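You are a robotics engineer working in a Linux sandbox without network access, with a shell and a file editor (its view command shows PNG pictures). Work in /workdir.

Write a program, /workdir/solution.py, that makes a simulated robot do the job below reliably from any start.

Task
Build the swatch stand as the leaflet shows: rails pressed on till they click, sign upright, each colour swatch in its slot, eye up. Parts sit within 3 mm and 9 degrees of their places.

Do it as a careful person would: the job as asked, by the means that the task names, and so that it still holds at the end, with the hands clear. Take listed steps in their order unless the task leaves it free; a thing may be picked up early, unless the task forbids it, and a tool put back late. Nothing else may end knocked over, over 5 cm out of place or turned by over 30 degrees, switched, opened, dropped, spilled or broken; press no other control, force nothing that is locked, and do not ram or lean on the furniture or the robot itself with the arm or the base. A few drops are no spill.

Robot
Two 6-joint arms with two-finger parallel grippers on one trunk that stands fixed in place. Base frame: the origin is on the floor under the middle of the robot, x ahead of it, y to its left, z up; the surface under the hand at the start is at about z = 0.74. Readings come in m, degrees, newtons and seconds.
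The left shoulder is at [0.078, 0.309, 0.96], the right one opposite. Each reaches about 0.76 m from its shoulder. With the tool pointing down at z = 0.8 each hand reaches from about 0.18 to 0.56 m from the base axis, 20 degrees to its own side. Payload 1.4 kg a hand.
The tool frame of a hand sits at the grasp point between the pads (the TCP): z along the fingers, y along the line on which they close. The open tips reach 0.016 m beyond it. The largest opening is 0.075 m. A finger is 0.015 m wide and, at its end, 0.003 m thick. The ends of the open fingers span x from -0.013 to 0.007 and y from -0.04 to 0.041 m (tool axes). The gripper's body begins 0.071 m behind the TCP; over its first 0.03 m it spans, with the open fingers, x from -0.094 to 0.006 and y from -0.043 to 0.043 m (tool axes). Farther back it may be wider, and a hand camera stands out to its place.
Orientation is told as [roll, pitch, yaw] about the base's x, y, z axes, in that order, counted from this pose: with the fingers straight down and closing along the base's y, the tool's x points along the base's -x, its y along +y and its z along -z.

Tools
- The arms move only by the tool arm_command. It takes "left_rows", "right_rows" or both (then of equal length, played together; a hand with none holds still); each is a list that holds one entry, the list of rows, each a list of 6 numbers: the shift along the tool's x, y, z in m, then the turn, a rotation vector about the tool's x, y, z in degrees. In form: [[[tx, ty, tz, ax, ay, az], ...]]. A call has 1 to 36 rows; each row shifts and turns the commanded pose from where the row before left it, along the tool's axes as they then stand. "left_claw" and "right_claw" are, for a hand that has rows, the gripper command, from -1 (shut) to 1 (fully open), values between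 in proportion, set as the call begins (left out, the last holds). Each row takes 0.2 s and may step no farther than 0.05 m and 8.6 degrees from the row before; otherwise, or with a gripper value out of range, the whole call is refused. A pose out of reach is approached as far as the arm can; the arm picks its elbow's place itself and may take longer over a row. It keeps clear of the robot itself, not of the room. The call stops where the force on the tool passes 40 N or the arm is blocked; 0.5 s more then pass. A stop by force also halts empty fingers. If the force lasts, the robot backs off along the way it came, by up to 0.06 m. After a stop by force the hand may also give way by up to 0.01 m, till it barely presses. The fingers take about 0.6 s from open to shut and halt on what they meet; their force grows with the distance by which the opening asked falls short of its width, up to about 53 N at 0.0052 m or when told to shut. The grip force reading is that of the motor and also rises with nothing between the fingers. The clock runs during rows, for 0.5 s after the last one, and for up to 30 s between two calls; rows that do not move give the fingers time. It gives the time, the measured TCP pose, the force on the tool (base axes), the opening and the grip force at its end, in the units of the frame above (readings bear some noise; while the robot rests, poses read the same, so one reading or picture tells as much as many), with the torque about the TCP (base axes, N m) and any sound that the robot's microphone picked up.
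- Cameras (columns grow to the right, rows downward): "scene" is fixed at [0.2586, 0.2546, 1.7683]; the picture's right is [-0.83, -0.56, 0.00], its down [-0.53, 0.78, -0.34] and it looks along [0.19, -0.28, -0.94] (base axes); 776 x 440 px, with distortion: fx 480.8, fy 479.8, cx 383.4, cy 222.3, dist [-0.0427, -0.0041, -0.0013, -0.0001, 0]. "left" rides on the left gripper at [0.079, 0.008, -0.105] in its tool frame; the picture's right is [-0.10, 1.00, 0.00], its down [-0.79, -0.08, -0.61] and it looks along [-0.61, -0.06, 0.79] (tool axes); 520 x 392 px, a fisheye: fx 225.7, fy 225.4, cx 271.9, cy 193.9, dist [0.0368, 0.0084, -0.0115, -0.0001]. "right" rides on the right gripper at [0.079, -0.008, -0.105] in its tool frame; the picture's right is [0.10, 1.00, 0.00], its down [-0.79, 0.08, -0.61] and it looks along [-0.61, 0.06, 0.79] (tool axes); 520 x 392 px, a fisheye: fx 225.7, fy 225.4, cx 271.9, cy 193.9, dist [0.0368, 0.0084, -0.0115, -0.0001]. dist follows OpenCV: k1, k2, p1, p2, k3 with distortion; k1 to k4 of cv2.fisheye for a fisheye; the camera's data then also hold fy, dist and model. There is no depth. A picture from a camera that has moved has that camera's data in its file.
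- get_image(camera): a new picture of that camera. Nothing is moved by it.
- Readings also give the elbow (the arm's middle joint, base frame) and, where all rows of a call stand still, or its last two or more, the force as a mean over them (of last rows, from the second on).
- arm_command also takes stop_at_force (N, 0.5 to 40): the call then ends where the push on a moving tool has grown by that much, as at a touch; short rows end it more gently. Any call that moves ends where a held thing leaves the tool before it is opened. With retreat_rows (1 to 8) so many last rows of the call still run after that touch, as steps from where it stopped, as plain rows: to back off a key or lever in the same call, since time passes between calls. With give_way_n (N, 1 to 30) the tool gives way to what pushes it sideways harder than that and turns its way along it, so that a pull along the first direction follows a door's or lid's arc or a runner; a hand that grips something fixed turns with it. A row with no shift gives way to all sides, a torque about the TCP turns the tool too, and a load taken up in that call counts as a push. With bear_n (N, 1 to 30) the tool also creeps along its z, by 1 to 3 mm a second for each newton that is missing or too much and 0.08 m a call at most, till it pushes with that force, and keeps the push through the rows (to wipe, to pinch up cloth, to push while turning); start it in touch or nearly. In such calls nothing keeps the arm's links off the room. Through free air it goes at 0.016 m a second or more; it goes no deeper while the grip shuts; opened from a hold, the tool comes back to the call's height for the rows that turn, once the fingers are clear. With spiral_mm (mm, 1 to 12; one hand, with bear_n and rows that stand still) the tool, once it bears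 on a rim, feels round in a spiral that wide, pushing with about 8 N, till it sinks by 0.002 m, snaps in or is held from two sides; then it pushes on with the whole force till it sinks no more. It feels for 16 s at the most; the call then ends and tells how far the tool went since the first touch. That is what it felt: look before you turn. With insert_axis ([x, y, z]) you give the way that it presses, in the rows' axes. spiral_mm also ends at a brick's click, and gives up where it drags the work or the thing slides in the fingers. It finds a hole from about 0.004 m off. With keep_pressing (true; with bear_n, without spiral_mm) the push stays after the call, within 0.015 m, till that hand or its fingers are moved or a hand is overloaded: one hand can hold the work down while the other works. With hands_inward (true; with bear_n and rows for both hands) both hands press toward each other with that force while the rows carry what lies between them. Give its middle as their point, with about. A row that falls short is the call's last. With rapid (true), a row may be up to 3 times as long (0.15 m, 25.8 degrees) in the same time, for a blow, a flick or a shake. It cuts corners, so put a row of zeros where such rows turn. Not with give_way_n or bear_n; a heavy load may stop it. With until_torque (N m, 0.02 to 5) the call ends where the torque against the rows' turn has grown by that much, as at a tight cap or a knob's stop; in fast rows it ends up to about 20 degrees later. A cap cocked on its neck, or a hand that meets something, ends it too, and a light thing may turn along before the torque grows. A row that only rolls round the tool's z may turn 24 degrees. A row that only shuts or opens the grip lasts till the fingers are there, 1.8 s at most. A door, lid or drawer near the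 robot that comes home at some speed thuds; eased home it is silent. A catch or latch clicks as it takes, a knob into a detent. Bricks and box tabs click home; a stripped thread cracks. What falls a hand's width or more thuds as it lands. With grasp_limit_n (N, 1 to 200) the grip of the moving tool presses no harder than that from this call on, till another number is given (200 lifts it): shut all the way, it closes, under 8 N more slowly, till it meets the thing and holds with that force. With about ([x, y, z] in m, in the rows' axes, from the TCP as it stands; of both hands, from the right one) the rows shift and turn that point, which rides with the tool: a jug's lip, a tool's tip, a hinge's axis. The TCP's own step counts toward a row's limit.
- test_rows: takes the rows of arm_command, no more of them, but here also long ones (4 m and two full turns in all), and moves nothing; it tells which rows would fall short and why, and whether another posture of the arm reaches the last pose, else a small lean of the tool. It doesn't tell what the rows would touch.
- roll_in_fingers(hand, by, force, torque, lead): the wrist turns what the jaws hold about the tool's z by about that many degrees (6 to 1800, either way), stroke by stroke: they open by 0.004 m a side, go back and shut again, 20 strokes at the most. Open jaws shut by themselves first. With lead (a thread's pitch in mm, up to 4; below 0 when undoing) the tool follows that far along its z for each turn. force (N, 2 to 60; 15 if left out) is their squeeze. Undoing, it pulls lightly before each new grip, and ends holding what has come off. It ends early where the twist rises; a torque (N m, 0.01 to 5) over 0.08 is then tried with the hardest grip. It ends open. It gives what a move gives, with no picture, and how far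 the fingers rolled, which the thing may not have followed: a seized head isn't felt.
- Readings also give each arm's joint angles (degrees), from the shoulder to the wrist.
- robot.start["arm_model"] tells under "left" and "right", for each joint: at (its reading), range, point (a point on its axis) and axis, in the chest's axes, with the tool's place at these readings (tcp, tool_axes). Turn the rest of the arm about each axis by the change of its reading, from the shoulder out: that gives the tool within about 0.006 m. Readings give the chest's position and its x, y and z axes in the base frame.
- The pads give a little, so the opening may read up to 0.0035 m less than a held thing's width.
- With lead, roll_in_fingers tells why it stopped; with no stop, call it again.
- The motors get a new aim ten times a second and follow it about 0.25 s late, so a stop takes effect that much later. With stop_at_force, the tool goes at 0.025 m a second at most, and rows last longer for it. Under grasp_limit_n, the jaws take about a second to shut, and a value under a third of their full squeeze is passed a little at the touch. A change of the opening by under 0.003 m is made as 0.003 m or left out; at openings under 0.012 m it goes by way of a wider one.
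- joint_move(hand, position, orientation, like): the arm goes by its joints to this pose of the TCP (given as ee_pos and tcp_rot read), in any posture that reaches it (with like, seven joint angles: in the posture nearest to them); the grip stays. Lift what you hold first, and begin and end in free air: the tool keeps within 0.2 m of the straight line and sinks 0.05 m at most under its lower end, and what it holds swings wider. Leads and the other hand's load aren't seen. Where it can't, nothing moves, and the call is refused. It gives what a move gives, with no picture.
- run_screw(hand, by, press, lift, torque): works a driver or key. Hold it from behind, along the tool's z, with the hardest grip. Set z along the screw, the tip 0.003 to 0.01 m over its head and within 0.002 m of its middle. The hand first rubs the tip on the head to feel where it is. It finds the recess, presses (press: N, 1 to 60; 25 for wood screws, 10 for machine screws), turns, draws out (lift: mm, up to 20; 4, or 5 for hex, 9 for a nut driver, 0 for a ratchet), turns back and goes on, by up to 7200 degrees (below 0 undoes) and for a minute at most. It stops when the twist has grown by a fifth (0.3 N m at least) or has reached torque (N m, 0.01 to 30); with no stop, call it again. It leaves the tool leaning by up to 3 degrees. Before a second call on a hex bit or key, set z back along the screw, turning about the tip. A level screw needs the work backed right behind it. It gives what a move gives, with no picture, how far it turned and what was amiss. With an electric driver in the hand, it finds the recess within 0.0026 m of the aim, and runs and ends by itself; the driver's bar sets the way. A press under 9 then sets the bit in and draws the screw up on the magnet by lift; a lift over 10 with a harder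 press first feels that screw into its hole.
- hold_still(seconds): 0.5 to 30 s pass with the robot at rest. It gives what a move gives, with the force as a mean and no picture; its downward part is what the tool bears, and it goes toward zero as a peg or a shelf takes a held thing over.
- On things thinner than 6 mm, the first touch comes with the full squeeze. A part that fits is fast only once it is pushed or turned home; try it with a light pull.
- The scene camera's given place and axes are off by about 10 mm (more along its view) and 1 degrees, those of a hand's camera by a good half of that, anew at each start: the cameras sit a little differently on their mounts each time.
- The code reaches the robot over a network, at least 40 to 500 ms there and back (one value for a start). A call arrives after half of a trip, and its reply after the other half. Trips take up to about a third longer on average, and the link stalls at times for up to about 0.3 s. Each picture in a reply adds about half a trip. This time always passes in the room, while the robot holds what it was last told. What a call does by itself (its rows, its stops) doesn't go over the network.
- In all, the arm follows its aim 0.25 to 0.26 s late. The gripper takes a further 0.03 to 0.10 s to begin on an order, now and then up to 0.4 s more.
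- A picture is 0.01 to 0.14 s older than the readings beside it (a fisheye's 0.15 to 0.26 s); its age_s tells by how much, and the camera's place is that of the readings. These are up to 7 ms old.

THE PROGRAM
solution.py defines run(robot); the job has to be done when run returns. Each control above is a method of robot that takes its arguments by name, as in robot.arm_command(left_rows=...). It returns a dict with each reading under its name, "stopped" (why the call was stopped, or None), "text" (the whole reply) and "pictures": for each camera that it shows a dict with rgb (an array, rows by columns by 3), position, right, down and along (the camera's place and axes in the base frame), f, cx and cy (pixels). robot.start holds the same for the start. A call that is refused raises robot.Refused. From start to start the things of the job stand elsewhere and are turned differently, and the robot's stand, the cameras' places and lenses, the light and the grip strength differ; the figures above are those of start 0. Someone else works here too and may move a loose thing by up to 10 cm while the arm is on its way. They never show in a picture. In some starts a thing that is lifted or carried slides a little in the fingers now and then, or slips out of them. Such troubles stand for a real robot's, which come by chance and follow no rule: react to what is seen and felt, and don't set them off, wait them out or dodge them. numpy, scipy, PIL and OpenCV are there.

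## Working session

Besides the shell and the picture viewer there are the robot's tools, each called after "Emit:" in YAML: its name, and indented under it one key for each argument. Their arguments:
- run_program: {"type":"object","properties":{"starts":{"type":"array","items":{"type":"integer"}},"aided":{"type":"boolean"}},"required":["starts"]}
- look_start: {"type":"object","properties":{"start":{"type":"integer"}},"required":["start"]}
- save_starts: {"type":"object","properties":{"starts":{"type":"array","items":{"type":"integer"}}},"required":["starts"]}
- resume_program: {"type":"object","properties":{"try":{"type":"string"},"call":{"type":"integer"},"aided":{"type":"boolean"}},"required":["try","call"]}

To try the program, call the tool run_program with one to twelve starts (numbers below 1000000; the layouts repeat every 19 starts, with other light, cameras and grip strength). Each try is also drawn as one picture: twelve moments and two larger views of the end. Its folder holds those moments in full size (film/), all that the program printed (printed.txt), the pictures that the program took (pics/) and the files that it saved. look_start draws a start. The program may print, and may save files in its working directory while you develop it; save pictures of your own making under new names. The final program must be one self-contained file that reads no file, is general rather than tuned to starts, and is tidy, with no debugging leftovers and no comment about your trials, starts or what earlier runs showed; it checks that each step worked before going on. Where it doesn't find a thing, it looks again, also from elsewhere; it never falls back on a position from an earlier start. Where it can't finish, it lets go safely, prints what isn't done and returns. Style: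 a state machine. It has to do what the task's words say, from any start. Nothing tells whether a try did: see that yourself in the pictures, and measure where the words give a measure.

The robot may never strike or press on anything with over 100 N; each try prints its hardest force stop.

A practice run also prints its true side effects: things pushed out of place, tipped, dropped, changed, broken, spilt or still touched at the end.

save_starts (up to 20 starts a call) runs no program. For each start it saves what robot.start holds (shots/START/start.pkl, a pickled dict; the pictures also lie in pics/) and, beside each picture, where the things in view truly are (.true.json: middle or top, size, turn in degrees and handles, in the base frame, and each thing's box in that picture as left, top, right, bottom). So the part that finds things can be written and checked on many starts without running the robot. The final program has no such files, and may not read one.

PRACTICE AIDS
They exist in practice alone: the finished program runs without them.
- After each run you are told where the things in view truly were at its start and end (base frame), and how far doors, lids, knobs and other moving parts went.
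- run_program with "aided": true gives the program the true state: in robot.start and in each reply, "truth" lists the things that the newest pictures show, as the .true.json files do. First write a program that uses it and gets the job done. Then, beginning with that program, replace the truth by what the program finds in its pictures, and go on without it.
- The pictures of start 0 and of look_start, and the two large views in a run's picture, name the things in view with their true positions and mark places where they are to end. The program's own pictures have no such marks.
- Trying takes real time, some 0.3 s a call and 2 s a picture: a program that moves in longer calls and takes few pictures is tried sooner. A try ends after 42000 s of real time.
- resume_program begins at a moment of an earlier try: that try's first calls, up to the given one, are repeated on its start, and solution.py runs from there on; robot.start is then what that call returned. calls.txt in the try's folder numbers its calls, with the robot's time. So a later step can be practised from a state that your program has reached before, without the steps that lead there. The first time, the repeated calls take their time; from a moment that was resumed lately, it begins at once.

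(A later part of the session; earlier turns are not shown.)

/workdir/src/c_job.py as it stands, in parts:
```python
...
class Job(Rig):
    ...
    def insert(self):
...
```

```bash
cd /workdir; sed -n 1,310p src/c_job.py
```

```text
from b_rig import *

# ---------------------------------------------------------------- the job

LEAN = 20
WORK_PLACE, WORK_YAW = np.array([345, -5, TABLE_Z]), 180
PUSHED = spread((1.5, 1.5, 0), (0, 0, 0.6))
FALLEN = spread((5, 5, 5), (4, 3, 3))
IN_SLOT = spread((0.5, 0.3, 0.2), (2.5, 0.5, 1))
IN_TRAY = IN_SLOT[[1, 0, 2, 4, 3, 5]]
IN_JAWS = spread((1.0, 0.15, 1.0), (0.5, 1.0, 0.5))
SLID = spread((0.5, 0.05, 0.5), (0.1, 0.5, 0.1))
CLICKED = spread(0.3, (0.5, 0.1, 0.1))
LET_GO = spread((0.6, 0.4, 3), (3, 1, 1))
HAND_OVER_X, HAND_OVER_Z = 420, 900
FEELING_SPOTS = ((0, 0), (0, 2), (0, -2), (2.5, -1), (2.5, 1.5), (-2.5, 1), (-2.5, -1.5), (0, -4), (0, 4))
COLOUR_NAMES = [name for row in ROWS.values() for name in row]
PATIENCE = 8


def resting_poses(rail, centre, yaws):
    """A rail standing and lying on either side, for each yaw."""
    rests = [np.eye(4)] + [pose((0, side * rail.height / 2, 11), rx(90 * side)) for side in (-1, 1)]
    return [[pose(centre, rz(yaw)) @ rest for yaw in yaws] for rest in rests]


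def lying(part):
    return abs(part.T[2, 2]) < 0.7


def rest_frame(part):
    """A frame under the middle of a resting part (in its own axes, z up), and its width and height there."""
    if not lying(part):
        return np.eye(4), part.width, part.height
    side = np.sign(part.T[2, 1])
    return pose((0, -side * part.width / 2, part.height / 2), rx(-90 * side)), part.height, part.width


def side_room(points, bodies):
    """Least level distance from the points to anything that rises above them."""
    least = 25.0
    for body in bodies:
        out = body.outside(points)
        gaps = np.linalg.norm(np.maximum(out[..., :2], 0), axis=2) + np.minimum(out[..., :2].max(2), 0)
        least = min(least, np.where(out[..., 2] < 0, gaps, least).min())
    return least


class Grasp:
    """A tool pose T in a part's axes, with the way back from it and the width that the jaws will meet."""

    def __init__(self, arm, part, T, back, width, poor):
        self.arm, self.part, self.T, self.back, self.width, self.poor = arm, part, T, back, width, poor
        self.opening = self.cost = None

    def before(self, step):
        return self.part.T @ shifted(self.T, self.back * step)


class Job(Rig):
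    """The state machine: each state is a method that returns the next one, or raises Trouble."""

    def __init__(self, robot):
        super().__init__(robot)
        self.plinth, self.sign = make_plinth(self.belief), make_sign(self.belief)
        self.trays = {arm: make_tray(self.belief) for arm in self.arms}
        self.rails = {name: make_rail(self.belief, name) for name in ("low", "middle", "high")}
        self.swatches = [make_swatch(self.belief) for _ in COLOUR_NAMES]
        self.views, self.colours, self.todo, self.done, self.lost = {}, [], [], [], []
        self.arm, self.troubles, self.draws, self.placing = None, 0, 0, False

    # ------------------------------------------------------------ finding things

    def park(self, arm):
        place = tool_pose((330, 340 * arm.side, 930 + 60 * (arm.held is self.sign)), 0, 10)
        if distance(arm.T, place)[0] > 25:
            self.travel(arm, place)

    def middle(self):
        return np.mean([tray.T[1, 3] for tray in self.trays.values()])

    def calibrate(self):
        """Finds how each camera sits on its hand from pictures of the fingers."""
        for arm in self.arms:
            self.move(arm, tool_pose((310, 330 * arm.side, 900), 0, 0), opening=75)
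            for opening in (75, 30):
                self.grip(arm, opening)
                view = self.look(arm)
                fit(view, [arm], lambda: Marks.on_fingers(view), 0.4)
        return self.find_trays

    def find_trays(self):
        for arm, tray in self.trays.items():
            if tray not in self.scene:
                self.find_tray(arm, tray)
        leaflet = make_leaflet(self.belief)
        leaflet.mean = pose(np.mean([tray.T[:3, 3] for tray in self.trays.values()], 0))
        self.unseen.append(leaflet)
        return self.find_parts

    def find_tray(self, arm, tray):
        """Finds a tray and the colours of its swatches, and keeps three pictures of it."""
        for x, y, yaw in ((430, 300, 0), (400, 240, 15), (400, 370, -15), (470, 300, 0)):
            self.move(arm, tool_pose((x, y * arm.side, 970), yaw * arm.side, 15), opening=75)
            view = self.look(arm)
            poses = [pose((545, 305 * arm.side, TABLE_Z), rz(turn)) for turn in range(-15, 16, 3)]
            if hunt([view], tray, [], poses, grid(140, 180, 5, 5), 0.85, bonus=swatch_contrast):
                break
        else:
            raise Trouble(f"the {arm.name} tray is not to be seen")
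        swatches = self.swatches[len(self.colours):][:len(TRAY_PLACES)]
        for swatch, place in zip(swatches, TRAY_PLACES):
            swatch.put(tray, pose((*place, TRAY_FLOOR), rz(-90)), IN_TRAY)
            self.colours.append(upper_colour(view, swatch))
        for swatch, name in zip(self.swatches, name_colours(self.colours, COLOUR_NAMES)):
            swatch.name, swatch.colour[:] = name + " swatch", COLOURS[name]
        self.note([s.name for s in swatches], np.array(self.colours[-6:]).round().tolist())
        self.scene += [tray, *swatches]
        self.views[tray] = []
        for spot, yaw in ((None, 0), ((-45, 10, 150), 70), ((-45, -10, 150), -70)):
            if spot:
                self.move(arm, self.within_reach(arm, tool_pose(apply(tray.T, spot), yaw, 10)))
                view = self.look(arm)
            if self.see(view, *family(tray, self.scene)):
                view.camera = Pin(tray, view.camera.T)
                self.views[tray].append(view)
        self.move(arm, tool_pose((330, 340 * arm.side, 930), 0, 10))

    def find_parts(self):
        """Finds the sign and the rails in the pictures of the trays."""
        def stand_sign(tray):
            self.sign.put(tray, pose((SIGN_STRIP_X, 0, TRAY_FLOOR), rz(-90)), IN_TRAY)
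            return sum(Marks.on_bodies(view, [self.sign], self.scene + [self.sign]).score() for view in self.views[tray])

        self.note("sign", [stand_sign(t) for t in self.trays.values()])
        tray = max(self.trays.values(), key=stand_sign)
        stand_sign(tray)
        tray.box((SIGN_STRIP_X - 7, -95, TRAY_FLOOR), (SIGN_STRIP_X + 7, 95, STRIP_TOP), "tray")
        self.scene.append(self.sign)
        for rail in self.rails.values():
            rail.mean = pose((500, self.middle(), TABLE_Z))
            start, results = self.belief.save(), []
            for tray, views in self.views.items():
                for poses in resting_poses(rail, apply(tray.T, (55, 0, TRAY_FLOOR)), yaw_of(tray.T) + np.arange(-114, -65, 6)):
                    score = hunt(views, rail, self.scene, poses, grid(65, 36, 4, 6, tray.T[:3, :3]), 0.4, tries=2)
                    results.append((score, self.belief.save()))
                    self.belief.restore(start)
            score, found = max(results, key=lambda result: result[0])
            self.belief.restore(found)
            (self.scene if score else self.lost).append(rail)
        self.views = {}
        return self.read_leaflet

    def read_leaflet(self):
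        """Gives each part its seat and puts the parts in the leaflet's order."""
        for row, rail in self.rails.items():
            rail.holder, rail.seat = self.plinth, pose((0, RAIL_Y[row], RAIL_Z))
        named = {swatch.name: swatch for swatch in self.swatches}
        self.todo = list(self.rails.values())
        for row, names in ROWS.items():
            for name, x in zip(names, SLOT_X):
                swatch = named[name + " swatch"]
                swatch.holder, swatch.seat = self.rails[row], pose((x, 0, RAIL_HEIGHT[row] - SLOT_DEPTH))
                self.todo.append(swatch)
        self.sign.holder, self.sign.seat = self.plinth, pose((0, RIDGE_Y, RIDGE_TOP - RIDGE_DEPTH))
        self.todo.append(self.sign)
        return self.find_plinth

    def find_plinth(self):
        self.plinth.mean = pose((470, self.middle(), TABLE_Z))
        for arm in self.arms:
            self.move(arm, tool_pose((460, self.middle() + 70 * arm.side, 950), -25 * arm.side, 25))
            view = self.look(arm)
            self.see(view, *family(self.trays[arm], self.scene))
            poses = [self.plinth.T @ pose(rotation=rz(yaw)) for yaw in range(0, 360, 6)]
            if self.plinth in self.scene:
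                self.see(view, self.plinth)
            elif hunt([view], self.plinth, self.scene, poses, grid(170, 130, 8, 8), 0.55, blur=3):
                self.scene.append(self.plinth)
            self.park(arm)
        if self.plinth not in self.scene:
            self.lost.insert(0, self.plinth)
        return self.search

    def look_around(self, place, thing):
        """Pictures of a place from up to three sides, each tied to the things that are known there."""
        views, known = [], [body for body in self.scene if body not in family(thing, self.scene)]
        for arm in sorted((arm for arm in self.arms if not arm.held), key=lambda arm: np.linalg.norm(arm.base - place)):
            bearing = np.degrees(np.arctan2(*(place - arm.base)[1::-1])) + 7 * self.troubles - 15
            for turn in (0, 60, -60):
                T = self.within_reach(arm, looking_at(place, bearing + turn, 20, 290))
                if len(views) < 3 and arm.room(T) > 0 and clearance(apply(T, gripper_points(75)), self.obstacles(arm)) > 12:
                    self.park(self.other(arm))
                    self.travel(arm, T, 75)
                    views.append(self.look(arm))
                    for holder in (body for body in (*self.trays.values(), self.plinth) if body in known):
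                        self.see(views[-1], *family(holder, known))
                    views[-1].camera = Pin(self.ground, views[-1].camera.T)
        return views

    def search(self):
        """Finds whatever is lost: first around where it was, then all over the table."""
        while self.lost:
            thing = self.lost[0]
            last = np.r_[thing.T[:2, 3], TABLE_Z]
            others = [np.array([x, self.middle() + y, TABLE_Z]) for x in (330, 540) for y in (-300, 0, 300)]
            for place in [last] + sorted(others, key=lambda place: np.linalg.norm(place - last)):
                if self.locate(thing, place, self.look_around(place, thing)):
                    break
            else:
                raise Trouble(f"the {thing.name} is not to be seen")
            self.scene += [thing] * (thing not in self.scene)
            self.lost.remove(thing)
        self.draws = 0
        return self.draw_plinth

    def locate(self, thing, place, views):
        """Looks for a thing in pictures of a place. Returns whether it was found."""
        guesses, sigma, need = [thing.T], FALLEN, 0.5
        if thing.kind == "rail":
            poses = sum(resting_poses(thing, place + 4 * UP, range(0, 180, 6)), [])
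        elif thing.kind in ("plinth", "tray"):
            turns = range(0, 360, 6) if thing is self.plinth else range(-24, 25, 4)
            poses, sigma = [pose(place, rz(yaw_of(thing.T) + turn)) for turn in turns], ON_LEVEL
        else:
            poses = []
        if thing.holder:
            guesses.append(thing.holder.T @ thing.seat)
        for view in views:
            guesses += distinct(scan(view, family(thing, self.scene), [], poses, grid(140, 140, 7, 7), 3), 8)
        score = choose(views, thing, self.scene, guesses, sigma, need) if views else 0
        self.note("located", thing.name, score, thing.T[:3, 3], yaw_of(thing.T), thing.T[:3, 2])
        return score > 0

    def observe(self, arm, part):
        """Takes a picture, fits the things near the hand and then the part. Returns how well that fits."""
        view = self.look(arm)
        needed = self.plinth if part.parent in self.arms and part is self.arm.held and self.placing else part.parent
        for holder in (*self.trays.values(), self.plinth):
            bodies = [body for body in family(holder, self.scene) if body is not part]
            if holder is not part and (needed in bodies or np.linalg.norm((holder.T - arm.T)[:2, 3]) < 200):
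                if not self.follow(view, bodies, [k * PUSHED for k in ((0, 1, 5) if needed in bodies else (0,))]) and needed in bodies:
                    raise Trouble(f"the {holder.name} is not where it was", holder)
        if part.parent in self.arms:
            edge_on = part.parent is arm and part.kind != "rail"
            return self.follow(view, [part], [k * SLID for k in ((0,) if edge_on else (1, 5, 12, 25))], TIPS)
        return self.follow(view, family(part, self.scene), [k * PUSHED for k in ((0,) if part.parent else (0, 1, 5))])

    # ------------------------------------------------------------ setting the plinth

    def work_room(self, T):
        """The least margin with which both hands reach the seats of a plinth that stands at T."""
        places = [(x, RAIL_Y[row], RAIL_Z + RAIL_HEIGHT[row] + 90) for row in ("low", "high") for x in SLOT_X[::3]]
        places += [(8, RAIL_Y[row], RAIL_Z + 4) for row in self.rails if self.rails[row] in self.todo]
        return min(arm.room(T @ tips_at(place, 180, LEAN)) for place in places for arm in self.arms)

    def work_pose(self):
        """Where the plinth is best worked on: clear of the trays, its front to the left."""
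        rim = np.array([(x, y, 6) for x in np.linspace(-105, 105, 15) for y in np.linspace(-92, 92, 13)])
        things = [body for body in self.scene if not body.parent and body is not self.plinth]
        poses = [pose(WORK_PLACE + step, rz(WORK_YAW)) for step in sorted(grid(20, 100, 10, 10), key=np.linalg.norm)]
        return max(poses, key=lambda T: min(self.work_room(T), 20) + 5 * min(side_room(apply(T, rim), things), 10))

    def plinth_way(self, goal):
        start = self.plinth.T
        if abs(wrap(WORK_YAW - yaw_of(start))) < 15 and start[0, 3] < goal[0, 3] + 30:
            return between(start, goal, 10, 3)
        open_place = pose((WORK_PLACE[0] + 20, self.middle(), TABLE_Z), start[:3, :3])
        turned = pose(open_place[:3, 3], goal[:3, :3])
        return between(start, open_place, 10, 5) + between(open_place, turned, 10, 5) + between(turned, goal, 10, 5)

    def plan_draw(self, way):
        """A hold on the ridge or on a fixed rail that takes the plinth far along its way, and how far."""
        bars = [(RIDGE_Y, SLAB + 3.5, 18)] + [(rail.seat[1, 3], RAIL_Z + max(rail.height - 16, 4), rail.width) for rail in self.rails.values() if rail in self.done]
        plans = []
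        for arm, (y, z, width), x, yaw, lean, tilt in product(self.arms, bars, (0, -35, 35, -70, 70, -88, 88), (0, 180), (LEAN, 5, 35), range(-24, 25, 8)):
            grasp = Grasp(arm, self.plinth, tips_at((x, y, z + 0.2 * abs(tilt)), yaw, lean, tilt), UP, width, False)
            room = -1 if arm.held else min(arm.room(grasp.before(0)), arm.room(grasp.before(30)))
            if room > 5:
                steps = next((k for k, T in enumerate(way) if arm.room(T @ grasp.T) < 8 or tilt and T[0, 3] < WORK_PLACE[0] + 90), len(way))
                worth = min(steps, 25) + 0.3 * steps + 5 * (steps == len(way)) - abs(tilt) - abs(x) / 20 - abs(lean - LEAN) / 10 + min(room, 20) / 10
                plans.append((worth, steps, grasp))
        for _, steps, grasp in sorted(plans, key=lambda plan: -plan[0]):
            grasp.opening = grasp.width + 22
            points = gripper_points(grasp.opening)
            if steps and min(clearance(apply(grasp.before(step), points), self.obstacles(grasp.arm)) for step in (0, 25)) > 0:
                return grasp, steps
        return None, 0

    def draw_plinth(self):
        """Slides and turns the plinth until both hands can work on it."""
        goal, turn = self.work_pose(), abs(wrap(WORK_YAW - yaw_of(self.plinth.T)))
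        if turn < 8 and self.work_room(self.plinth.T) > self.work_room(goal) - 8 - 2 * self.draws:
            return self.next_part
        way = self.plinth_way(goal)
        grasp, steps = self.plan_draw(way)
        if not grasp or self.draws > 8:
            raise Trouble("the plinth cannot be drawn within reach", self.plinth)
        self.note("plan", grasp.arm.name, steps, len(way), grasp.T[:3, 3], grasp.T[:3, 2], goal[:2, 3], self.work_room(goal), self.work_room(self.plinth.T))
        arm, self.draws = grasp.arm, self.draws + 1
        self.park(self.other(arm))
        self.close_in(grasp, 85)
        self.shut(grasp)
        held = inv(self.plinth.T) @ arm.T
        held[1, 3] = grasp.T[1, 3]
        self.move(arm, *[shifted(T @ held, UP) for T in way[:steps]], pace=15, free=False)
        at = arm.T @ inv(held)
        self.plinth.put(None, pose((*at[:2, 3], TABLE_Z), rz(yaw_of(at))), ON_LEVEL)
        self.grip(arm, grasp.opening)
        self.move(arm, self.within_reach(arm, shifted(arm.T, 60 * UP)))
```

```bash
cd /workdir; sed -n 310,600p src/c_job.py
```

```text
        self.move(arm, self.within_reach(arm, shifted(arm.T, 60 * UP)))
        if not self.observe(arm, self.plinth):
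            raise Trouble("the plinth did not come along", self.plinth)
        self.park(arm)
        return self.draw_plinth

    # ------------------------------------------------------------ taking parts

    def next_part(self):
        if not self.todo:
            return self.inspect
        part = self.todo[0]
        if part.parent not in self.arms:
            return self.pick
        self.arm = part.parent
        return self.hand_over if abs(part.mean[2, 2]) < 0.5 else self.carry

    def grasps(self, part):
        """Ways to take a part from above, cheapest first: cost, place, bite, yaw, lean and tilt."""
        if part.kind == "rail":
            deepest = min(rest_frame(part)[2] - 3, 22)
            spots = (55, 70, 85) if lying(part) else (0, 30, 60)
            places = {side * x: (x - spots[0]) / 10 for x in spots for side in (-1, 1)}
        else:
            deepest, places = dict(swatch=14, sign=16)[part.kind], {0: 0}
        return sorted((places[x] + abs(tilt) / 2 + abs(lean - LEAN) / 8 + 12 * (deepest / bite - 1), x, bite, yaw, lean, tilt)
                      for x, bite, yaw, lean, tilt in product(places, np.linspace(deepest, 3, 6), (0, 180), (LEAN, 5, -10), range(-33, 34, 3)))

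    def serves(self, grasp):
        """Whether a grasp suits what comes after it."""
        arm, part, T = grasp.arm, grasp.part, grasp.T
        if lying(part):
            return T[0, 3] * T[0, 0] < 0 and T[2, 1] * arm.side < 0
        if grasp.poor:
            return part.kind == "rail"
        if part is not self.sign and T[0, 0] < 0:
            T = pose(rotation=rz(180)) @ T
        return T[0, 0] > 0 and arm.room(part.holder.T @ part.seat @ self.upright(T)) > 0

    @staticmethod
    def upright(T):
        """A grasp as it is once the jaws have set the part's faces along their own."""
        return tips_at(apply(T, TIPS), 180, np.degrees(np.arcsin(T[2, 0])))

    def plan_grasp(self, part, least=np.inf):
        """The cheapest grasp of a part that is within reach and clear of its neighbours, if there is one."""
        rest, width, height = rest_frame(part)
        best, things = None, self.scene + self.unseen
        for (cost, x, bite, yaw, lean, tilt), arm in product(self.grasps(part), self.arms):
            if cost >= least:
                break
            grasp = Grasp(arm, part, rest @ tips_at((x, 0, height - bite - width / 2 * abs(rx(tilt)[2, 1])), yaw, lean, tilt),
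                          rest[:3, :3] @ rz(yaw) @ rx(tilt) @ UP, width, bite < 7 or abs(x) > 30 and not lying(part))
            way = [grasp.before(step) for step in (0, 10, 25)]
            if min(arm.room(way[0]), arm.room(way[2])) < 3 or not self.serves(grasp):
                continue
            for opening in np.minimum(width + np.array([16, 10, 24]), 75):
                gap = min(clearance(apply(T, gripper_points(opening)), things) for T in way)
                total = cost + 4 * max(0, 2.5 - gap) ** 2 + 0.2 * max(0, 6 - gap) + max(0, 3 - arm.room(way[0]) / 10)
                if gap > 0 and total < least:
                    best, least, grasp.opening, grasp.cost = grasp, total, opening, total
                    self.info = (x, bite, yaw, lean, tilt, gap)
        return best

    def close_in(self, grasp, far=60):
        """Brings the open jaws around a part, guided by pictures."""
        arm, part = grasp.arm, grasp.part
        self.travel(arm, self.within_reach(arm, grasp.before(far)), grasp.opening)
        for step, within in ((25, 2.5), (0, 1.5), (None, None)):
            if not self.observe(arm, part) and part.kind in ("rail", "plinth"):
                raise Trouble(f"the {part.name} is not where it was", part)
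            if step == 0:
                self.settle(arm, grasp.before(25), 2.5, 1)
            if step is not None:
                self.move(arm, grasp.before(step), pace=10 + step)
        self.settle(arm, grasp.before(0), 1.5, 2)

    def shut(self, grasp):
        self.grip(grasp.arm, 0)
        if not grasp.width - 3 < grasp.arm.opening < grasp.width + 6:
            self.grip(grasp.arm, grasp.opening)
            raise Trouble(f"the {grasp.part.name} is not between the fingers", grasp.part)

    def take(self, grasp):
        """Shuts the jaws, which sets the part's faces along their own."""
        arm, part = grasp.arm, grasp.part
        self.shut(grasp)
        T = inv(arm.T) @ part.T
        face = T[:3, np.abs(T[1, :3]).argmax()]
        turn = Rotation.align_vectors([(0, 1, 0)], [face * np.sign(face[1])])[0].as_matrix()
        T = shifted(pose(rotation=turn) @ shifted(T, -TIPS), TIPS)
        T[1, 3] -= apply(T, (0, 0, part.height / 2))[1]
        part.put(arm, T, IN_JAWS)
        arm.held, arm.grip_width = part, grasp.width

    def let_go(self, arm, holder, sigma):
        part, arm.held = arm.held, None
        part.put(holder, inv(holder.T) @ part.T if holder else part.T, sigma)
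        self.grip(arm, min(arm.grip_width + 14, 75))

    def pick(self):
        part, self.placing = self.todo[0], False
        grasp = self.plan_grasp(part)
        if not grasp:
            raise Trouble("there is no way to take the " + part.name, part)
        self.note("grasp", part.name, grasp.cost, grasp.arm.name, grasp.opening, np.round(self.info, 1))
        arm = self.arm = grasp.arm
        self.park(self.other(arm))
        self.close_in(grasp)
        self.take(grasp)
        if grasp.poor:
            return self.pull_free
        start = arm.T
        self.move(arm, self.within_reach(arm, shifted(start, 18 * UP)), pace=6, free=False, rest=0)
        self.move(arm, self.within_reach(arm, shifted(start, 65 * UP)), rest=1)
        return self.next_part

    def pull_free(self):
        """Slides a rail that is hemmed in to where the fingers have room beside it."""
        arm, part = self.arm, self.arm.held
        held, start, things = part.mean, part.T, self.obstacles(arm)
        foot = apply(start @ rest_frame(part)[0], [(x, y * rest_frame(part)[1], 5) for x in np.linspace(-99, 99, 23) for y in (-0.5, 0.5)])
        least, shift, part.parent = np.inf, np.zeros(3), None
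        for step in sorted(grid(20, 30, 20, 10, rz(yaw_of(start))), key=np.linalg.norm)[1:]:
            if arm.room(shifted(arm.T, step)) > 2 and min(side_room(foot + step * share, things) for share in (0.5, 1)) > 2:
                part.mean = shifted(start, step)
                grasp = self.plan_grasp(part, least - 1)
                if grasp:
                    least, shift = grasp.cost, step
        part.parent, part.mean = arm, held
        self.note("pull", shift, least)
        self.move(arm, shifted(arm.T, shift), pace=6, free=False)
        self.let_go(arm, None, ON_LEVEL)
        self.move(arm, self.within_reach(arm, shifted(arm.T, 50 * UP)))
        self.observe(arm, part)
        return self.pick

    def hand_over(self):
        """Turns a rail that lay on its side halfway up and lets the other hand take it by its faces."""
        giver, taker, rail = self.arm, self.other(self.arm), self.arm.held
        along = np.sign(rail.mean[0, 0])
        place = pose((HAND_OVER_X, 0, HAND_OVER_Z), rx(45 * giver.side) @ rz(180 if along > 0 else 0))
        self.travel(giver, place @ inv(rail.mean))
        self.observe(giver, rail)
        grasp = Grasp(taker, rail, tips_at((8 * along, 0, rail.height - min(rail.height - 3, 20)), 180 if along > 0 else 0, LEAN), UP, rail.width, False)
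        grasp.opening = rail.width + 20
        self.close_in(grasp, 70)
        self.take(grasp)
        giver.held = None
        self.grip(giver, min(giver.grip_width + 24, 75))
        self.move(giver, giver.T @ pose((0, 0, -40)), giver.T @ pose((0, 0, -90)), pace=15)
        self.park(giver)
        self.observe(taker, rail)
        return self.next_part

    # ------------------------------------------------------------ placing parts

    def over_seat(self, part, height):
        """The tool pose that holds a part this far above its seat."""
        return part.holder.T @ shifted(part.seat, height * UP) @ inv(part.mean)

    def offset(self, part):
        """Shift (mm) and turn (degrees) of a part from its seat, in its holder's axes."""
        step = difference(part.seat, inv(part.holder.T) @ part.T)
        return np.r_[step[:3], np.degrees(step[3:])]

    def carry(self):
        """Brings a part over its seat, while the other hand watches how it sits in the fingers."""
        arm, part, self.placing = self.arm, self.arm.held, True
        if part is not self.sign and self.over_seat(part, 0)[0, 0] > 0:
            part.mean = part.mean @ pose(rotation=rz(180))
        watcher = self.other(arm)
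        self.travel(arm, self.over_seat(part, part.depth + 55))
        self.travel(watcher, watching(apply(part.T, (0, 0, 20)), watcher.side), 0)
        seen = self.observe(watcher, part)
        self.observe(arm, part)
        self.move(arm, self.over_seat(part, part.depth + 15))
        seen += self.observe(watcher, part)
        self.observe(arm, part)
        if not seen and self.troubles < 2:
            raise Trouble(f"the {part.name} is not to be seen in the fingers")
        return self.insert

    def insert(self):
        arm, part = self.arm, self.arm.held
        self.clicks = 0
        self.move(arm, self.over_seat(part, part.depth + 4))
        self.observe(arm, part)
        self.note("off", self.offset(part))
        self.settle(arm, self.over_seat(part, part.depth + 4), 1.2, 2)
        self.move(arm, self.over_seat(part, 0), pace=3, free=False)
        self.note("in", self.offset(part))
        return self.feel

    def feel(self):
        """Circles and twists a part that stands on the rim, at one spot after the other, till it sinks in."""
        arm, part = self.arm, self.arm.held
        rim, spots = self.offset(part)[2], list(FEELING_SPOTS)
        while (here := self.offset(part))[2] > part.depth - 5.5:
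            if not spots:
                raise Trouble(f"the {part.name} does not go in")
            spot = spots.pop(0)
            middle = np.r_[here[:2] if here[2] < min(rim - 0.8, part.depth - 2) else spot, min(here[2], part.depth)]
            way = [pose(middle + 2 * rz(angle)[:, 1], rz(2 * np.sin(np.radians(1.5 * angle)))) for angle in range(0, 481, 30)]
            self.move(arm, *[part.holder.T @ part.seat @ T @ inv(part.mean) for T in (*way, pose(middle))], load=4.5)
            self.note("felt", spot, self.offset(part))
        return self.press if part.kind == "rail" else self.release

    def press(self):
        for force in (29, 37):
            if not self.clicks:
                self.push(self.arm, [*np.linspace(5, force, 7), force, force, force / 2, 2])
        if not self.clicks:
            raise Trouble(f"the {self.arm.held.name} does not click")
        return self.release

    def release(self):
        arm, part = self.arm, self.arm.held
        self.plinth.loosen(PUSHED)
        self.move(arm, shifted(arm.T, -self.offset(part)[2] * UP), free=False)
        self.note("let go", self.offset(part))
        self.let_go(arm, part.holder, IN_SLOT)
        part.put(part.holder, part.seat, CLICKED if part.kind == "rail" else LET_GO)
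        self.move(arm, shifted(arm.T, 45 * UP), pace=15)
        return self.check

    def in_place(self, part):
        """Looks at a part from the stand's front."""
        left = self.arms[0]
        T = watching(apply(part.T, (0, 0, min(part.height, 45))), left.side)
        if distance(left.T, T)[0] > 25:
            self.travel(left, T, 0)
        seen, offset = self.observe(left, part), self.offset(part)
        self.note("left", seen, offset)
        return seen and np.all(np.abs(offset) < (2.5, 2.5, 4, 8.5, 5, 5))

    def check(self):
        part = self.todo[0]
        if not self.in_place(part):
            raise Trouble(f"the {part.name} is not in its place", part)
        self.done.append(self.todo.pop(0))
        self.troubles = 0
        return self.next_part

    # ------------------------------------------------------------ ending and recovering

    def inspect(self):
        """Looks at every loose part of the finished stand once more."""
        self.park(self.arms[1])
        for part in sorted((part for part in self.done if part.kind != "rail"), key=lambda part: part.seat[0, 3]):
            part.put(part.holder, part.seat, LET_GO)
            if not self.in_place(part):
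                self.done.remove(part)
                self.todo.append(part)
                raise Trouble(f"the {part.name} has left its place", part)
        return self.finish

    def finish(self):
        for arm in self.arms:
            self.park(arm)
        print("Not done: " + ", ".join(part.name for part in self.todo) if self.todo else "The stand is built.")

    def back_off(self):
        """Gets both hands clear; what they hold stays in them."""
        for arm in sorted(self.arms, key=lambda arm: bool(arm.held)):
            if arm.held:
                self.move(arm, self.within_reach(arm, shifted(arm.T, 50 * UP)), pace=15)
            elif clearance(apply(arm.T, gripper_points(round(arm.opening))), self.scene) < 20:
                self.move(arm, self.within_reach(arm, shifted(arm.T, -50 * arm.T[:3, 2])), pace=15)
            self.park(arm)
        return self.search if self.todo else self.find_trays

    def note(self, *words):
        pass

    def step(self, state):
        return state()

    def run(self, state=None):
        state = state or self.calibrate
        while state:
            try:
                state = self.step(state)
            except Trouble as trouble:
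                self.note("TROUBLE", trouble)
                self.troubles += 1
                if trouble.lost and trouble.lost.parent not in self.arms and trouble.lost not in self.lost:
                    self.lost.append(trouble.lost)
                state = self.back_off if self.troubles <= PATIENCE else self.finish if self.troubles == PATIENCE + 1 else None
```

```bash
cd /workdir; cat dev/devw.py dev/fake.py dev/sm.py dev/pv.py dev/rp.py
```

```text
"""development wrapper: logs calls, fits and checkpoints"""
import sys,os,time,pickle,json,traceback,glob
os.environ['OMP_NUM_THREADS']=os.environ['OPENBLAS_NUM_THREADS']='1'
sys.path[:0]=['/workdir/src','/workdir/dev']
import a_base,b_rig,c_job
from c_job import *
cv2.setNumThreads(1)
np.set_printoptions(precision=1,suppress=True,linewidth=220)
SKIP=3;N=[0];LAST=[None];JOB=[None];IM={}
def say(*a):
    with open('say.txt','a') as f: print(*[round(float(x),2) if isinstance(x,(float,np.floating)) else x for x in a],file=f)
class Proxy:
    def __init__(s,robot): s.robot=robot;s.start=robot.start;s.Refused=robot.Refused
    def __getattr__(s,name):
        def f(**kw):
            r=getattr(s.robot,name)(**kw);N[0]+=1;LAST[0]=r
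            rec={k:v for k,v in r.items() if k!='pictures'}
            if 'pictures' in r and r['pictures']:
                rec['pictures']={c:{**p,'rgb':cv2.imencode('.jpg',p['rgb'],[1,97,cv2.IMWRITE_JPEG_SAMPLING_FACTOR,cv2.IMWRITE_JPEG_SAMPLING_FACTOR_444])[1]} for c,p in r['pictures'].items()}
            with open('calls.pk','ab') as g: pickle.dump((N[0],name,kw,rec),g)
            return r
        return f
def overlay(view,marks,tag,q):
    n=getattr(view,'n',N[0])
    with open('marks.pk','ab') as g: pickle.dump((n,tag,q,marks.pixels.astype(np.float32),marks.agreement(marks.pixels).astype(np.float16) if len(marks) else []),g)
_fit=a_base.fit;_hunt=a_base.choose;depth=[0]
def fit(view,frames,mk,need,**k):
    rel=[inv(view.arm.T)@f.T for f in frames];R=view.arm.T[:3,:3]
    q=_fit(view,frames,mk,need,**k)
    if not depth[0]:
        for f,A in list(zip(frames,rel))[:1]:
            d=difference(A,inv(view.arm.T)@f.T);m=mk();say('   see',getattr(view,'n',N[0]),f.name+'+'*(len(frames)>1),q,'OK' if q>=need else 'FAIL',len(m),'d',R@d[:3],np.degrees(R@d[3:]))
        overlay(view,m,frames[0].name,q)
    return q
def hunt(views,body,scene,*a,**k):
    depth[0]+=1
    try: q=_hunt(views,body,scene,*a,**k)
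    finally: depth[0]-=1
    if q: say('   hunt',N[0],body.name,q,body.T[:3,3],yaw_of(body.T),'up',body.T[:3,2])
    if q:
        for v in views[:1] if len(views)==1 or body.holder else []: overlay(v,Marks.on_bodies(v,[body],list({*scene,body})),body.name,q)
    return q
for m in(a_base,b_rig,c_job): m.fit=fit;m.choose=hunt
class Dev(Job):
    def note(s,*a): say('  #',*a)
    def look(s,arm):
        v=super().look(arm);v.n=N[0];s.truth=LAST[0].get('truth');return v
    def play(s,arm,commands,opening=None,rest=3,**o):
        s.q0=arm.joints;ok=super().play(arm,commands,opening,rest,**o);r=s.reply
        ex=[l for l in r['text'].split('\n') if l.strip() and not any(l.startswith(k) for k in('time_s','left_','right_','chest','left joints','right joints'))]
        if not getattr(s,'inmove',0) or ex or not ok: say('  ',N[0],arm.name[0],'play',o or '',arm.T[:3,3],'F',r[arm.name+'_force'],'op',arm.opening,r['stopped'] or '',ex or '')
        return ok
    def move(s,arm,*T,**o):
        s.inmove=1;dr,fr=arm.droop.copy(),arm.friction.copy()
        for t in T:
            if arm.room(t)<0: say('   !! unreachable',t[:3,3],arm.inverse(t))
        ok=super().move(arm,*T,**o);s.inmove=0;d=difference(T[-1],arm.T)
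        with open('moves.pk','ab') as g: pickle.dump(dict(n=N[0],h=arm.name,q0=s.q0,q=arm.joints,goal=arm.aim(T[-1]),cmd=arm.inverse(arm.command)[0],head=arm.heading,droop=dr,fr=fr,ok=ok,o=o,held=bool(arm.held),mean=arm.mean),g)
        say('  ',N[0],arm.name[0],'to',T[-1][:3,3],'err',d[:3],np.degrees(d[3:]),'F',np.round(s.reply[arm.name+'_force']),'op',arm.opening)
        return ok
    def step(s,state):
        rb=s.robot;s.robot=None;rp=s.reply;s.reply={k:v for k,v in rp.items() if k!='pictures'}
        vw=s.views;s.views={}
        c=s.__class__;s.__class__=Dev;pickle.dump((s,state.__name__),open(f'ck_{N[0]:04d}_{state.__name__}.pk','wb'));s.robot=rb;s.__class__=c;s.views=vw
        say('==',N[0],state.__name__,'t',s.reply['time_s'],'cpu',time.process_time())
        if state.__name__=='back_off' and s.todo and SKIP and s.troubles>=SKIP and not any(a.held for a in s.arms) and s.todo[0].kind=='swatch':
            p=s.todo.pop(0);s.troubles=0;say('  # SKIP',p.name);s.lost=[t for t in s.lost if t is not p];s.scene.remove(p)
            if not s.todo: return s.finish
        return super().step(state)
def resume(robot):
    """the checkpoint whose clock matches robot.start, if any"""
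    if not os.path.exists('/workdir/dev/resume.txt'): return None
    for f in open('/workdir/dev/resume.txt').read().split():
        for g in glob.glob('/workdir/runs/'+f):
            s,name=pickle.load(open(g,'rb'))
            if robot.start.get('time_s',1)>0:
                N[0]=int(os.path.basename(g).split('_')[1]);return s,name
def run(robot,cls=Dev,first=None):
    p=Proxy(robot);got=resume(robot)
    if got: s,name=got;s.__class__=cls;s.robot=p;state=getattr(s,first or name)
    else: s=cls(p);state=None
    try: s.run(state)
    except Exception: say(traceback.format_exc());print(traceback.format_exc()[-150:])
    for a in s.arms: say(a.name,'off',np.degrees(a.mean[:6]),'sag',np.degrees(a.mean[6:12]),'fr',a.friction,'mount',a.camera.mean[:3,3])
    say('end',N[0],'t',s.reply['time_s'],'cpu',time.process_time(),'plinth',s.plinth.T[:3,3],yaw_of(s.plinth.T))
"""kinematic stand-in for smoke tests: fake.py layout [max_calls]"""
import sys,os,pickle,json,glob,runpy,shutil;sys.path[:0]=['/workdir/src','/workdir/dev']
os.environ['OMP_NUM_THREADS']=os.environ['OPENBLAS_NUM_THREADS']='1'
from b_rig import *
CS={1:'grey blue purple yellow teal orange'.split(),-1:'red brown green black white pink'.split()}
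def truth(s):
    seen={};sw=set()
    for f in sorted(glob.glob(f'/workdir/shots/{s}/pics/*.true.json')):
        d=json.load(open(f));d=d if isinstance(d,list) else d.get('things',d)
        for t in d:
            if t['name']=='colour swatch': sw.add((*t['centre'],t['yaw']))
            else: seen[t['name']]=t
    return seen,np.array(sorted(sw))
class Fake:
    class Refused(Exception): pass
    def __init__(s,n,limit):
        st=pickle.load(open(f'/workdir/shots/{n}/start.pkl','rb'));s.start=s.r=st;s.B=B=Belief();s.arms={h:Arm(h,B,st) for h in('left','right')};s.n=0;s.limit=limit
        seen,sw=truth(n);s.bodies=[];z=np.zeros(6)
        def add(b,T,par=None): b.put(par,T,z);s.bodies.append(b);return b
        t=seen['swatch stand plinth'];s.pl=add(make_plinth(B),pose((*np.array(t['centre'][:2])*1000,740),rz(t['yaw'])))
        for g in(1,-1):
            w=sw[sw[:,1]*g>0];R=rz(w[0,3]+90);tr=add(make_tray(B),pose(np.r_[w[:,:2].mean(0)*1000,740]+R@(55,0,0),R))
            for c,(x,y) in zip(CS[g],TRAY_PLACES): b=add(make_swatch(B),tr.T@pose((x,y,4),rz(-90)));b.colour[:]=COLOURS[c]
            if g<0: add(make_sign(B),tr.T@pose((100,0,4),rz(-90)));tr.box((92,-100,4),(108,100,17),'tray')
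            else: add(make_rail(B,'high'),tr.T@(pose((95,0,4),rz(-90)) if n!=1 else pose((55,-16,15),rz(85)@rx(90))))
        for k in('low','middle'):
            t=seen[k+' rail'];b=make_rail(B,k);T=pose((*np.array(t['centre'][:2])*1000,744),rz(t['yaw']))
            add(b,T if t['tilt']<20 else T@pose((0,b.height/2,11),rx(90)))
        for a in s.arms.values(): a.mean=np.zeros(18);a.cmd=a.reading;a.op=75
    def reply(s,stopped=None,text=''):
        r=dict(s.r,stopped=stopped,text=text,time_s=s.n*1.);r.pop('pictures',None)
        for h,a in s.arms.items():
            r[h+'_ee_pos']=a.cmd[:3,3]/1000;r[h+'_tcp_rot']=Rotation.from_matrix(a.cmd[:3,:3]@TOOL_DOWN).as_euler('xyz',degrees=True);r[h+'_opening']=a.op/1000;a.read(r)
        s.r=r;s.n+=1
        if s.n>s.limit: raise RuntimeError('call limit')
        return r
    def hold_still(s,seconds): return s.reply()
    def floor(s,b):
        """lowest height at which a held body may have its origin"""
        p=apply(inv(s.pl.T),b.T[:3,3])
        if abs(p[0])>105 or abs(p[1])>92: return 743.9 if b.T[0,3]>400 else 740
        if 'rail' in b.name: return 753.4
        if b.name=='sign': return 755
        if b.name=='swatch': k=min(RAIL_Y,key=lambda k:abs(RAIL_Y[k]-p[1]));return 753.4+RAIL_HEIGHT[k]-10
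        return 0
    def arm_command(s,**kw):
        text=''
        for h,a in s.arms.items():
            if h+'_rows' not in kw: continue
            rows=kw[h+'_rows'][0];assert 0<len(rows)<=36
            if h+'_claw' in kw:
                op=37.5*(kw[h+'_claw']+1)
                if a.held and op>a.op+1:
                    b=a.held;a.held=None
                    if b.parent is a: b.put(None,shifted(b.T,UP*(s.floor(b)-b.T[2,3])*(b is not s.pl)),np.zeros(6))
                    if b is s.pl: b.mean=pose((*b.T[:2,3],740),rz(yaw_of(b.T)))
                if not a.held:
                    tip=apply(a.T,(2,0,13.5))
                    for b in s.bodies:
                        p=apply(inv(b.T),tip);ins=((p>b.low[:,:3]-1)&(p<b.high[:,:3]+1)).all(1)
                        if b.name!='tray' and ins.any():
                            w=(b.high-b.low)[ins][-1][np.abs(b.T[:3,:3].T@a.T[:3,1]).argmax()]
                            if op<w<=a.op+1:
                                a.held=b;a.op=w;L=inv(a.T)@b.T
                                if b is not s.pl:
                                    k=np.abs(L[1,:3]).argmax();v=L[:3,k]*np.sign(L[1,k]);c=apply(L,(b.low.min(0)+b.high.max(0))[:3]/2)
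                                    L=pose((0,0,0),Rotation.align_vectors([(0,1,0)],[v])[0].as_matrix())@shifted(L,-c);L=shifted(L,c*(1,0,1))
                                b.put(a,L,np.zeros(6));break
                    if not a.held: a.op=op
            deep=0
            for r in rows:
                assert np.linalg.norm(r[:3])<=.05 and np.linalg.norm(r[3:])<=8.6,r
                a.cmd=a.cmd@pose(np.array(r[:3])*1000,Rotation.from_rotvec(r[3:],degrees=True).as_matrix())
                assert a.inverse(a.cmd)[1]>-.5 and frame_room(a.cmd)>-5,('reach',a.cmd,a.inverse(a.cmd))
                deep|=a.cmd[2,3]<756 and a.cmd[0,3]<400
            s.reply();s.n-=1
            if a.held:
                if 'rail' in a.held.name and deep: text='heard: snap'
        return s.reply(None,text)
    def get_image(s,camera):
        a=s.arms[camera];p=dict(s.start['pictures'][camera]);v=View(a,p,[]);px=np.mgrid[0:520,0:260].reshape(2,-1).T.astype(float);R=v.rays(px);eye=a.camera.T[:3,3]
        d,*c=cast(s.bodies,eye,R);c=shaded(*c);im=np.zeros((392,520,3),np.uint8);im[:260]=np.clip(c,0,255).reshape(520,260,3).transpose(1,0,2)
        for side in(-1,1):
            for o in(np.vstack([FINGER_OUTER,FINGER_ROOT[:3],FINGER_TIP]),np.vstack([FINGER_ROOT[2:0:-1],FINGER_ROOT[3:],FINGER_INNER])):
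                o=np.linspace(o,np.roll(o,-1,0),5,axis=1).reshape(-1,3);cv2.fillPoly(im,[(v.project(v.finger(o,side),a.camera.mean)*16).astype(np.int32)],(70,70,72),cv2.LINE_8,4)
        T=a.reading@a.mount;p.update(position=T[:3,3]/1000,right=T[:3,0],down=T[:3,1],along=T[:3,2]);p['rgb']=cv2.GaussianBlur(im,(0,0),.8);s.n+=1
        return dict(stopped=None,text='',pictures={camera:p})
if __name__=='__main__':
    d=f'/workdir/runs/fake_start{sys.argv[1]}';shutil.rmtree(d,ignore_errors=True);os.makedirs(d);os.chdir(d)
    f=Fake(int(sys.argv[1]),int(sys.argv[2]) if len(sys.argv)>2 else 3000);runpy.run_path('/workdir/solution.py')['run'](f);print('calls',f.n)
"""sm.py run [v]: one line per part"""
import sys,glob,re
for d in sorted(glob.glob(f'/workdir/runs/{sys.argv[1]}*')):
    L=open(d+'/say.txt').read().split('\n');print('**',d.split('/')[-1]);line='';n=0;cur=None
    for l in L:
        if l.startswith('=='): n=l.split()[1];st=l.split()[2]
        if '# grasp' in l:
            w=l.split();line+=f" ; {n} {w[2][:4]}{'R' if w[3]=='rail' else ''} {[x for x in w if x in('left','right')][0][0]}"
        elif '# in ' in l: line+=' in'+re.findall(r'-?[\d.]+',l)[2]
        elif '# felt' in l: line+=' f'+re.findall(r'-?[\d.]+',l)[4]
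        elif '# left' in l: w=re.findall(r'-?[\d.]+',l);line+=f' |{w[0]} z{w[3]} r{w[4]}' if st!='inspect' else f' i{w[0][1:]}/{w[3]}'
        elif 'heard' in l: line+=' <'+re.search(r"heard: ([^']*)",l)[1]+'>'
        elif 'TROUBLE' in l: line+=f' !{n} {st}: '+l.split('TROUBLE ')[1]+'!'
        elif '# located' in l: line+=' loc '+' '.join(l.split()[2:5])
        elif '# SKIP' in l: line+=' SKIP'
        elif '# plan' in l: line+=' draw'
        elif 'stopped' in l: line+=' STOP@'+l.split()[0]
        elif 'Error' in l or l.startswith('end'): line+='\n'+l
    print(line)
"""pv.py run scale cols idx... : logged pictures with fit marks, turned by 180 degrees -> v/a.png ; idx may be n, n:x0,y0,x1,y1 ; -n = no marks"""
import sys,pickle,cv2,numpy as np,glob,os
from lm import montage
def recs(p):
    out=[]
    if os.path.exists(p):
      with open(p,'rb') as f:
        while 1:
            try: out.append(pickle.load(f))
            except EOFError: break
    return out
def folder(r): return sorted(glob.glob(f'/workdir/runs/{r}'))[-1]
def pics(d):
    return {n:{c:{**p,'rgb':p['rgb']} for c,p in r['pictures'].items()} for n,_,_,r in recs(d+'/calls.pk') if 'pictures' in r}
if __name__=='__main__':
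    os.system('rm -f /workdir/v/a.png');sc,cols=float(sys.argv[2]),int(sys.argv[3]);ims=[];crop=(40,20,480,280);d=None;auto=0
    for a in [sys.argv[1]]+sys.argv[4:]:
        if 'start' in a: d=folder(a);P=pics(d);M=recs(d+'/marks.pk');continue
        if a[0]=='c': auto=int(a[1:]);continue
        if ',' in a: auto=0;crop=tuple(map(int,a.split(',')));continue
        n=abs(int(a));p=list(P[n].values())[0];im=cv2.imdecode(p['rgb'],1)[:,:,::-1]
        im=cv2.resize(((im/255.)**.85*255).astype(np.uint8),None,fx=sc,fy=sc,interpolation=cv2.INTER_CUBIC);t=str(n)
        for k,tag,q,px,ag in M:
            if k==n and a[0]!='-':
                t+=f' {tag[:8]} {q:.2f}'
                for u,g in zip(px,ag): cv2.circle(im,tuple(((u+.5)*sc*16-8).astype(int)),int(6+3*sc),(0,255,0) if g>.4 else (0,0,255),-1,cv2.LINE_AA,4)
        if auto:
            c=np.clip([m[3] for m in M if m[0]==n and len(m[3])][-1].mean(0).astype(int),auto,(520-auto,392-auto));crop=(*(c-auto),*(c+auto))
        x0,y0,x1,y1=[int(c*sc) for c in crop];im=np.ascontiguousarray(im[y0:y1,x0:x1][::-1,::-1]);cv2.putText(im,t,(5,16),0,.5,(0,255,255),1);ims.append(im)
    cv2.imwrite('/workdir/v/a.png',montage(ims,cols))
"""replay helpers"""
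from pv import *
sys.path.insert(0,'/workdir/src');from c_job import *
import devw;sys.modules['wrap']=devw
np.set_printoptions(precision=2,suppress=True,linewidth=200)
def ck(d,n=None):
    fs=sorted(glob.glob(d+'/ck_*'));fs=[f for f in fs if n is None or int(os.path.basename(f).split('_')[1])<=n];f=fs[-1]
    return pickle.load(open(f,'rb'))[0],int(os.path.basename(f).split('_')[1])
def picture(r,name): p=r['pictures'][name];return {**p,'rgb':cv2.imdecode(p['rgb'],1)}
def rebuild(s):
    """today's geometry on an old checkpoint"""
    B=Belief()
    for b in s.scene+s.unseen+[s.plinth,s.sign]: b.normals=getattr(b,'normals',np.eye(3));b.kind=getattr(b,'kind',b.name)
    for b,new in [(s.plinth,make_plinth(B))]+[(r,make_rail(B,k)) for k,r in s.rails.items()]+[(w,make_swatch(B)) for w in s.swatches]:
        if new.name=='swatch': new.colour[:]=b.colour[0]
        for a in('normals','low','high','colour','points','tangents','holes'): setattr(b,a,getattr(new,a))
def calls(d):
    if d not in CALLS: CALLS[d]={k:(nm,kw,r) for k,nm,kw,r in recs(d+'/calls.pk')}
    return CALLS[d]
def states(run,name):
    d=folder(run);fs=sorted(glob.glob(d+'/ck_*'),key=os.path.getmtime);N=[int(os.path.basename(f).split('_')[1]) for f in fs]+[10**6]
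    return [(f,N[i],N[i+1]) for i,f in enumerate(fs) if f.endswith(name+'.pk')]
class Rep:
    def get_image(s,camera): return {'pictures':{camera:picture(s.r,camera)}}
def replay(f,n0,n1):
    """job, and (n, arm) for each picture of the state; job.look(arm) then gives that picture"""
    s=pickle.load(open(f,'rb'))[0];rebuild(s);s.__class__=Job;s.robot=Rep();C=calls(os.path.dirname(f));s.play=lambda *a,**k:True
    def gen():
        for k in range(n0+1,min(n1,max(C))+1):
            nm,kw,r=C[k]
            if nm!='get_image':
                for a in s.arms:a.read(r)
            elif not(k+2 in C and C[k+2][1]==kw and all(not any(x) for x in list(C[k+1][1].values())[0][0])):
                s.robot.r=r;yield k,[a for a in s.arms if a.name==kw['camera']][0]
    return s,gen()
def around(view,body,half=45,sc=5,text='',scene=None):
    c=np.clip(view.project(apply(body.T,(0,0,body.height/2))).astype(int),half,(520-half,392-half))
    return draw(view,[Marks.on_bodies(view,[body],scene or [body])],sc,(*(c-half),*(c+half)),text)
def quiet():
    for m in(devw.a_base,devw.b_rig,devw.c_job): m.fit=devw._fit;m.choose=devw._hunt
CALLS={}
def case(run,n):
    """job state just before picture n (earlier pictures since the checkpoint are skipped), and the view"""
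    d=folder(run);s,n0=ck(d,n-1);rebuild(s)
    if d not in CALLS: CALLS[d]={k:(nm,kw,r) for k,nm,kw,r in recs(d+'/calls.pk')}
    for k in range(n0+1,n):
        nm,kw,r=CALLS[d][k]
        if nm!='get_image':
            for a in s.arms:a.read(r)
    nm,kw,r=CALLS[d][n];arm=[a for a in s.arms if a.name==kw['camera']][0]
    return s,arm,View(arm,picture(r,arm.name),s.scene)
def draw(view,marks,sc=3,crop=(40,20,480,280),text=''):
    im=cv2.resize(view.rgb[:,:,::-1].astype(np.uint8),None,fx=sc,fy=sc,interpolation=cv2.INTER_CUBIC)
    for m in marks:
        for u,g in zip(m.pixels,m.agreement(m.pixels) if len(m) else []): cv2.circle(im,tuple(((u+.5)*sc*16-8).astype(int)),int(6+3*sc),(0,255,0) if g>.4 else (0,0,255),-1,cv2.LINE_AA,4)
    x0,y0,x1,y1=[int(c*sc) for c in crop];im=np.ascontiguousarray(im[y0:y1,x0:x1][::-1,::-1]);cv2.putText(im,text,(5,16),0,.5,(0,255,255),1);return im
```

```bash
cd /workdir; cat > solution.py <<'E'
import sys;sys.path.insert(0,'/workdir/dev')
import devw
class S(devw.Dev):
    def read_leaflet(s):
        n=super().read_leaflet();s.todo=s.todo[-1:];return n
def run(robot):
    devw.c_job.PATIENCE=1
    devw.run(robot,S)
E
ls dev/resume.txt; grep -n "sign" runs/fake_start13/say.txt | head -40
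```

```text
32:  # sign [np.float32(0.037631363), np.float32(2.2994056)]
1110:  # grasp sign 8.89 right 28 [  0.   16.  180.   20.  -15.    7.8]
1114:   see 579 sign 0.98 OK 162 d [-0.3  0.2 -0.7] [ 0.1 -0.  -0. ]
1117:   see 581 sign 0.97 OK 172 d [-0.2  0.  -0.4] [ 0.1 -0.  -0. ]
1120:   see 583 sign 0.98 OK 176 d [-0.1  0.1 -0.3] [0. 0. 0.]
1129:   see 589 sign 0.83 OK 123 d [-0.1 -0.3  2.2] [-0.1 -0.1  0.1]
1131:   see 590 sign 0.98 OK 140 d [0.1 0.1 0.1] [ 0.   0.1 -0. ]
1134:   see 592 sign 0.94 OK 81 d [0.2 0.2 0.2] [ 0.  -0.1 -0. ]
1136:   see 593 sign 0.98 OK 140 d [ 0. -0.  0.] [-0.  0.  0.]
1140:   see 595 sign 0.98 OK 140 d [0.  0.1 0.1] [ 0. -0.  0.]
1153:   see 601 sign 0.33 FAIL 101 d [0. 0. 0.] [0. 0. 0.]
1155:  # TROUBLE the sign is not in its place
1174:   hunt 611 sign 0.95 [334.2 -42.5 755.1] -179.96 up [0. 0. 1.]
1175:  # located sign 0.95 [334.2 -42.5 755.1] -179.96 [0. 0. 1.]
1179:  # grasp sign 0.0 right 20 [  0.  16. 180.  20.   0.   8.]
1183:   see 614 sign 0.97 OK 140 d [ 0.1  0.  -0. ] [-0. -0.  0.]
1186:   see 616 sign 0.98 OK 157 d [ 0.  -0.1  0.1] [-0. -0. -0.]
1189:   see 618 sign 0.98 OK 166 d [ 0.  -0.1  0.1] [-0. -0.  0.]
1198:   see 624 sign 0.83 OK 127 d [ 0.1 -0.2  0.3] [ 0.  -0.1 -0. ]
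1200:   see 625 sign 0.97 OK 141 d [0.1 0.1 0.1] [0. 0. 0.]
1203:   see 627 sign 0.93 OK 81 d [0.2 0.1 0.1] [ 0.  -0.1 -0.1]
1205:   see 628 sign 0.98 OK 143 d [0.1 0.1 0.1] [0. 0. 0.]
1209:   see 630 sign 0.98 OK 143 d [-0.  -0.1 -0. ] [-0.  0.  0.]
1222:   see 636 sign 0.34 FAIL 100 d [0. 0. 0.] [0. 0. 0.]
1224:  # TROUBLE the sign is not in its place
1243:   hunt 646 sign 0.95 [335.3 -42.1 757.3] -179.9 up [ 0. -0.  1.]
1244:  # located sign 0.95 [335.3 -42.1 757.3] -179.9 [ 0. -0.  1.]
1248:  # grasp sign 0.0 right 20 [  0.  16. 180.  20.   0.   8.]
1252:   see 649 sign 0.97 OK 155 d [ 0.7  0.4 -1.4] [-1.6 -0.2 -0.2]
1255:   see 651 sign 0.97 OK 159 d [ 0.4 -0.1 -0.3] [-0.5 -0.2  0. ]
1258:   see 653 sign 0.97 OK 166 d [ 0.2 -0.2 -0. ] [-0.3 -0.1  0.1]
1267:   see 659 sign 0.8 OK 124 d [-0.7 -0.4 -0.7] [-0.   0.1 -0.1]
1269:   see 660 sign 0.98 OK 139 d [0.1 0.1 0. ] [0.1 0.  0. ]
1272:   see 662 sign 0.94 OK 82 d [-0.1 -0.2 -0. ] [-0.  -0.  -0.1]
1274:   see 663 sign 0.98 OK 143 d [ 0.1 -0.   0. ] [-0.  0.  0.]
1278:   see 665 sign 0.98 OK 142 d [-0.  -0.1 -0. ] [-0.  0.  0.]
1291:   see 671 sign 0.33 FAIL 99 d [0. 0. 0.] [0. 0. 0.]
1293:  # TROUBLE the sign is not in its place
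1311:   hunt 681 sign 0.95 [335.1 -43.6 755.8] -179.94 up [ 0. -0.  1.]
1312:  # located sign 0.95 [335.1 -43.6 755.8] -179.94 [ 0. -0.  1.]ls: cannot access 'dev/resume.txt': No such file or directory
```

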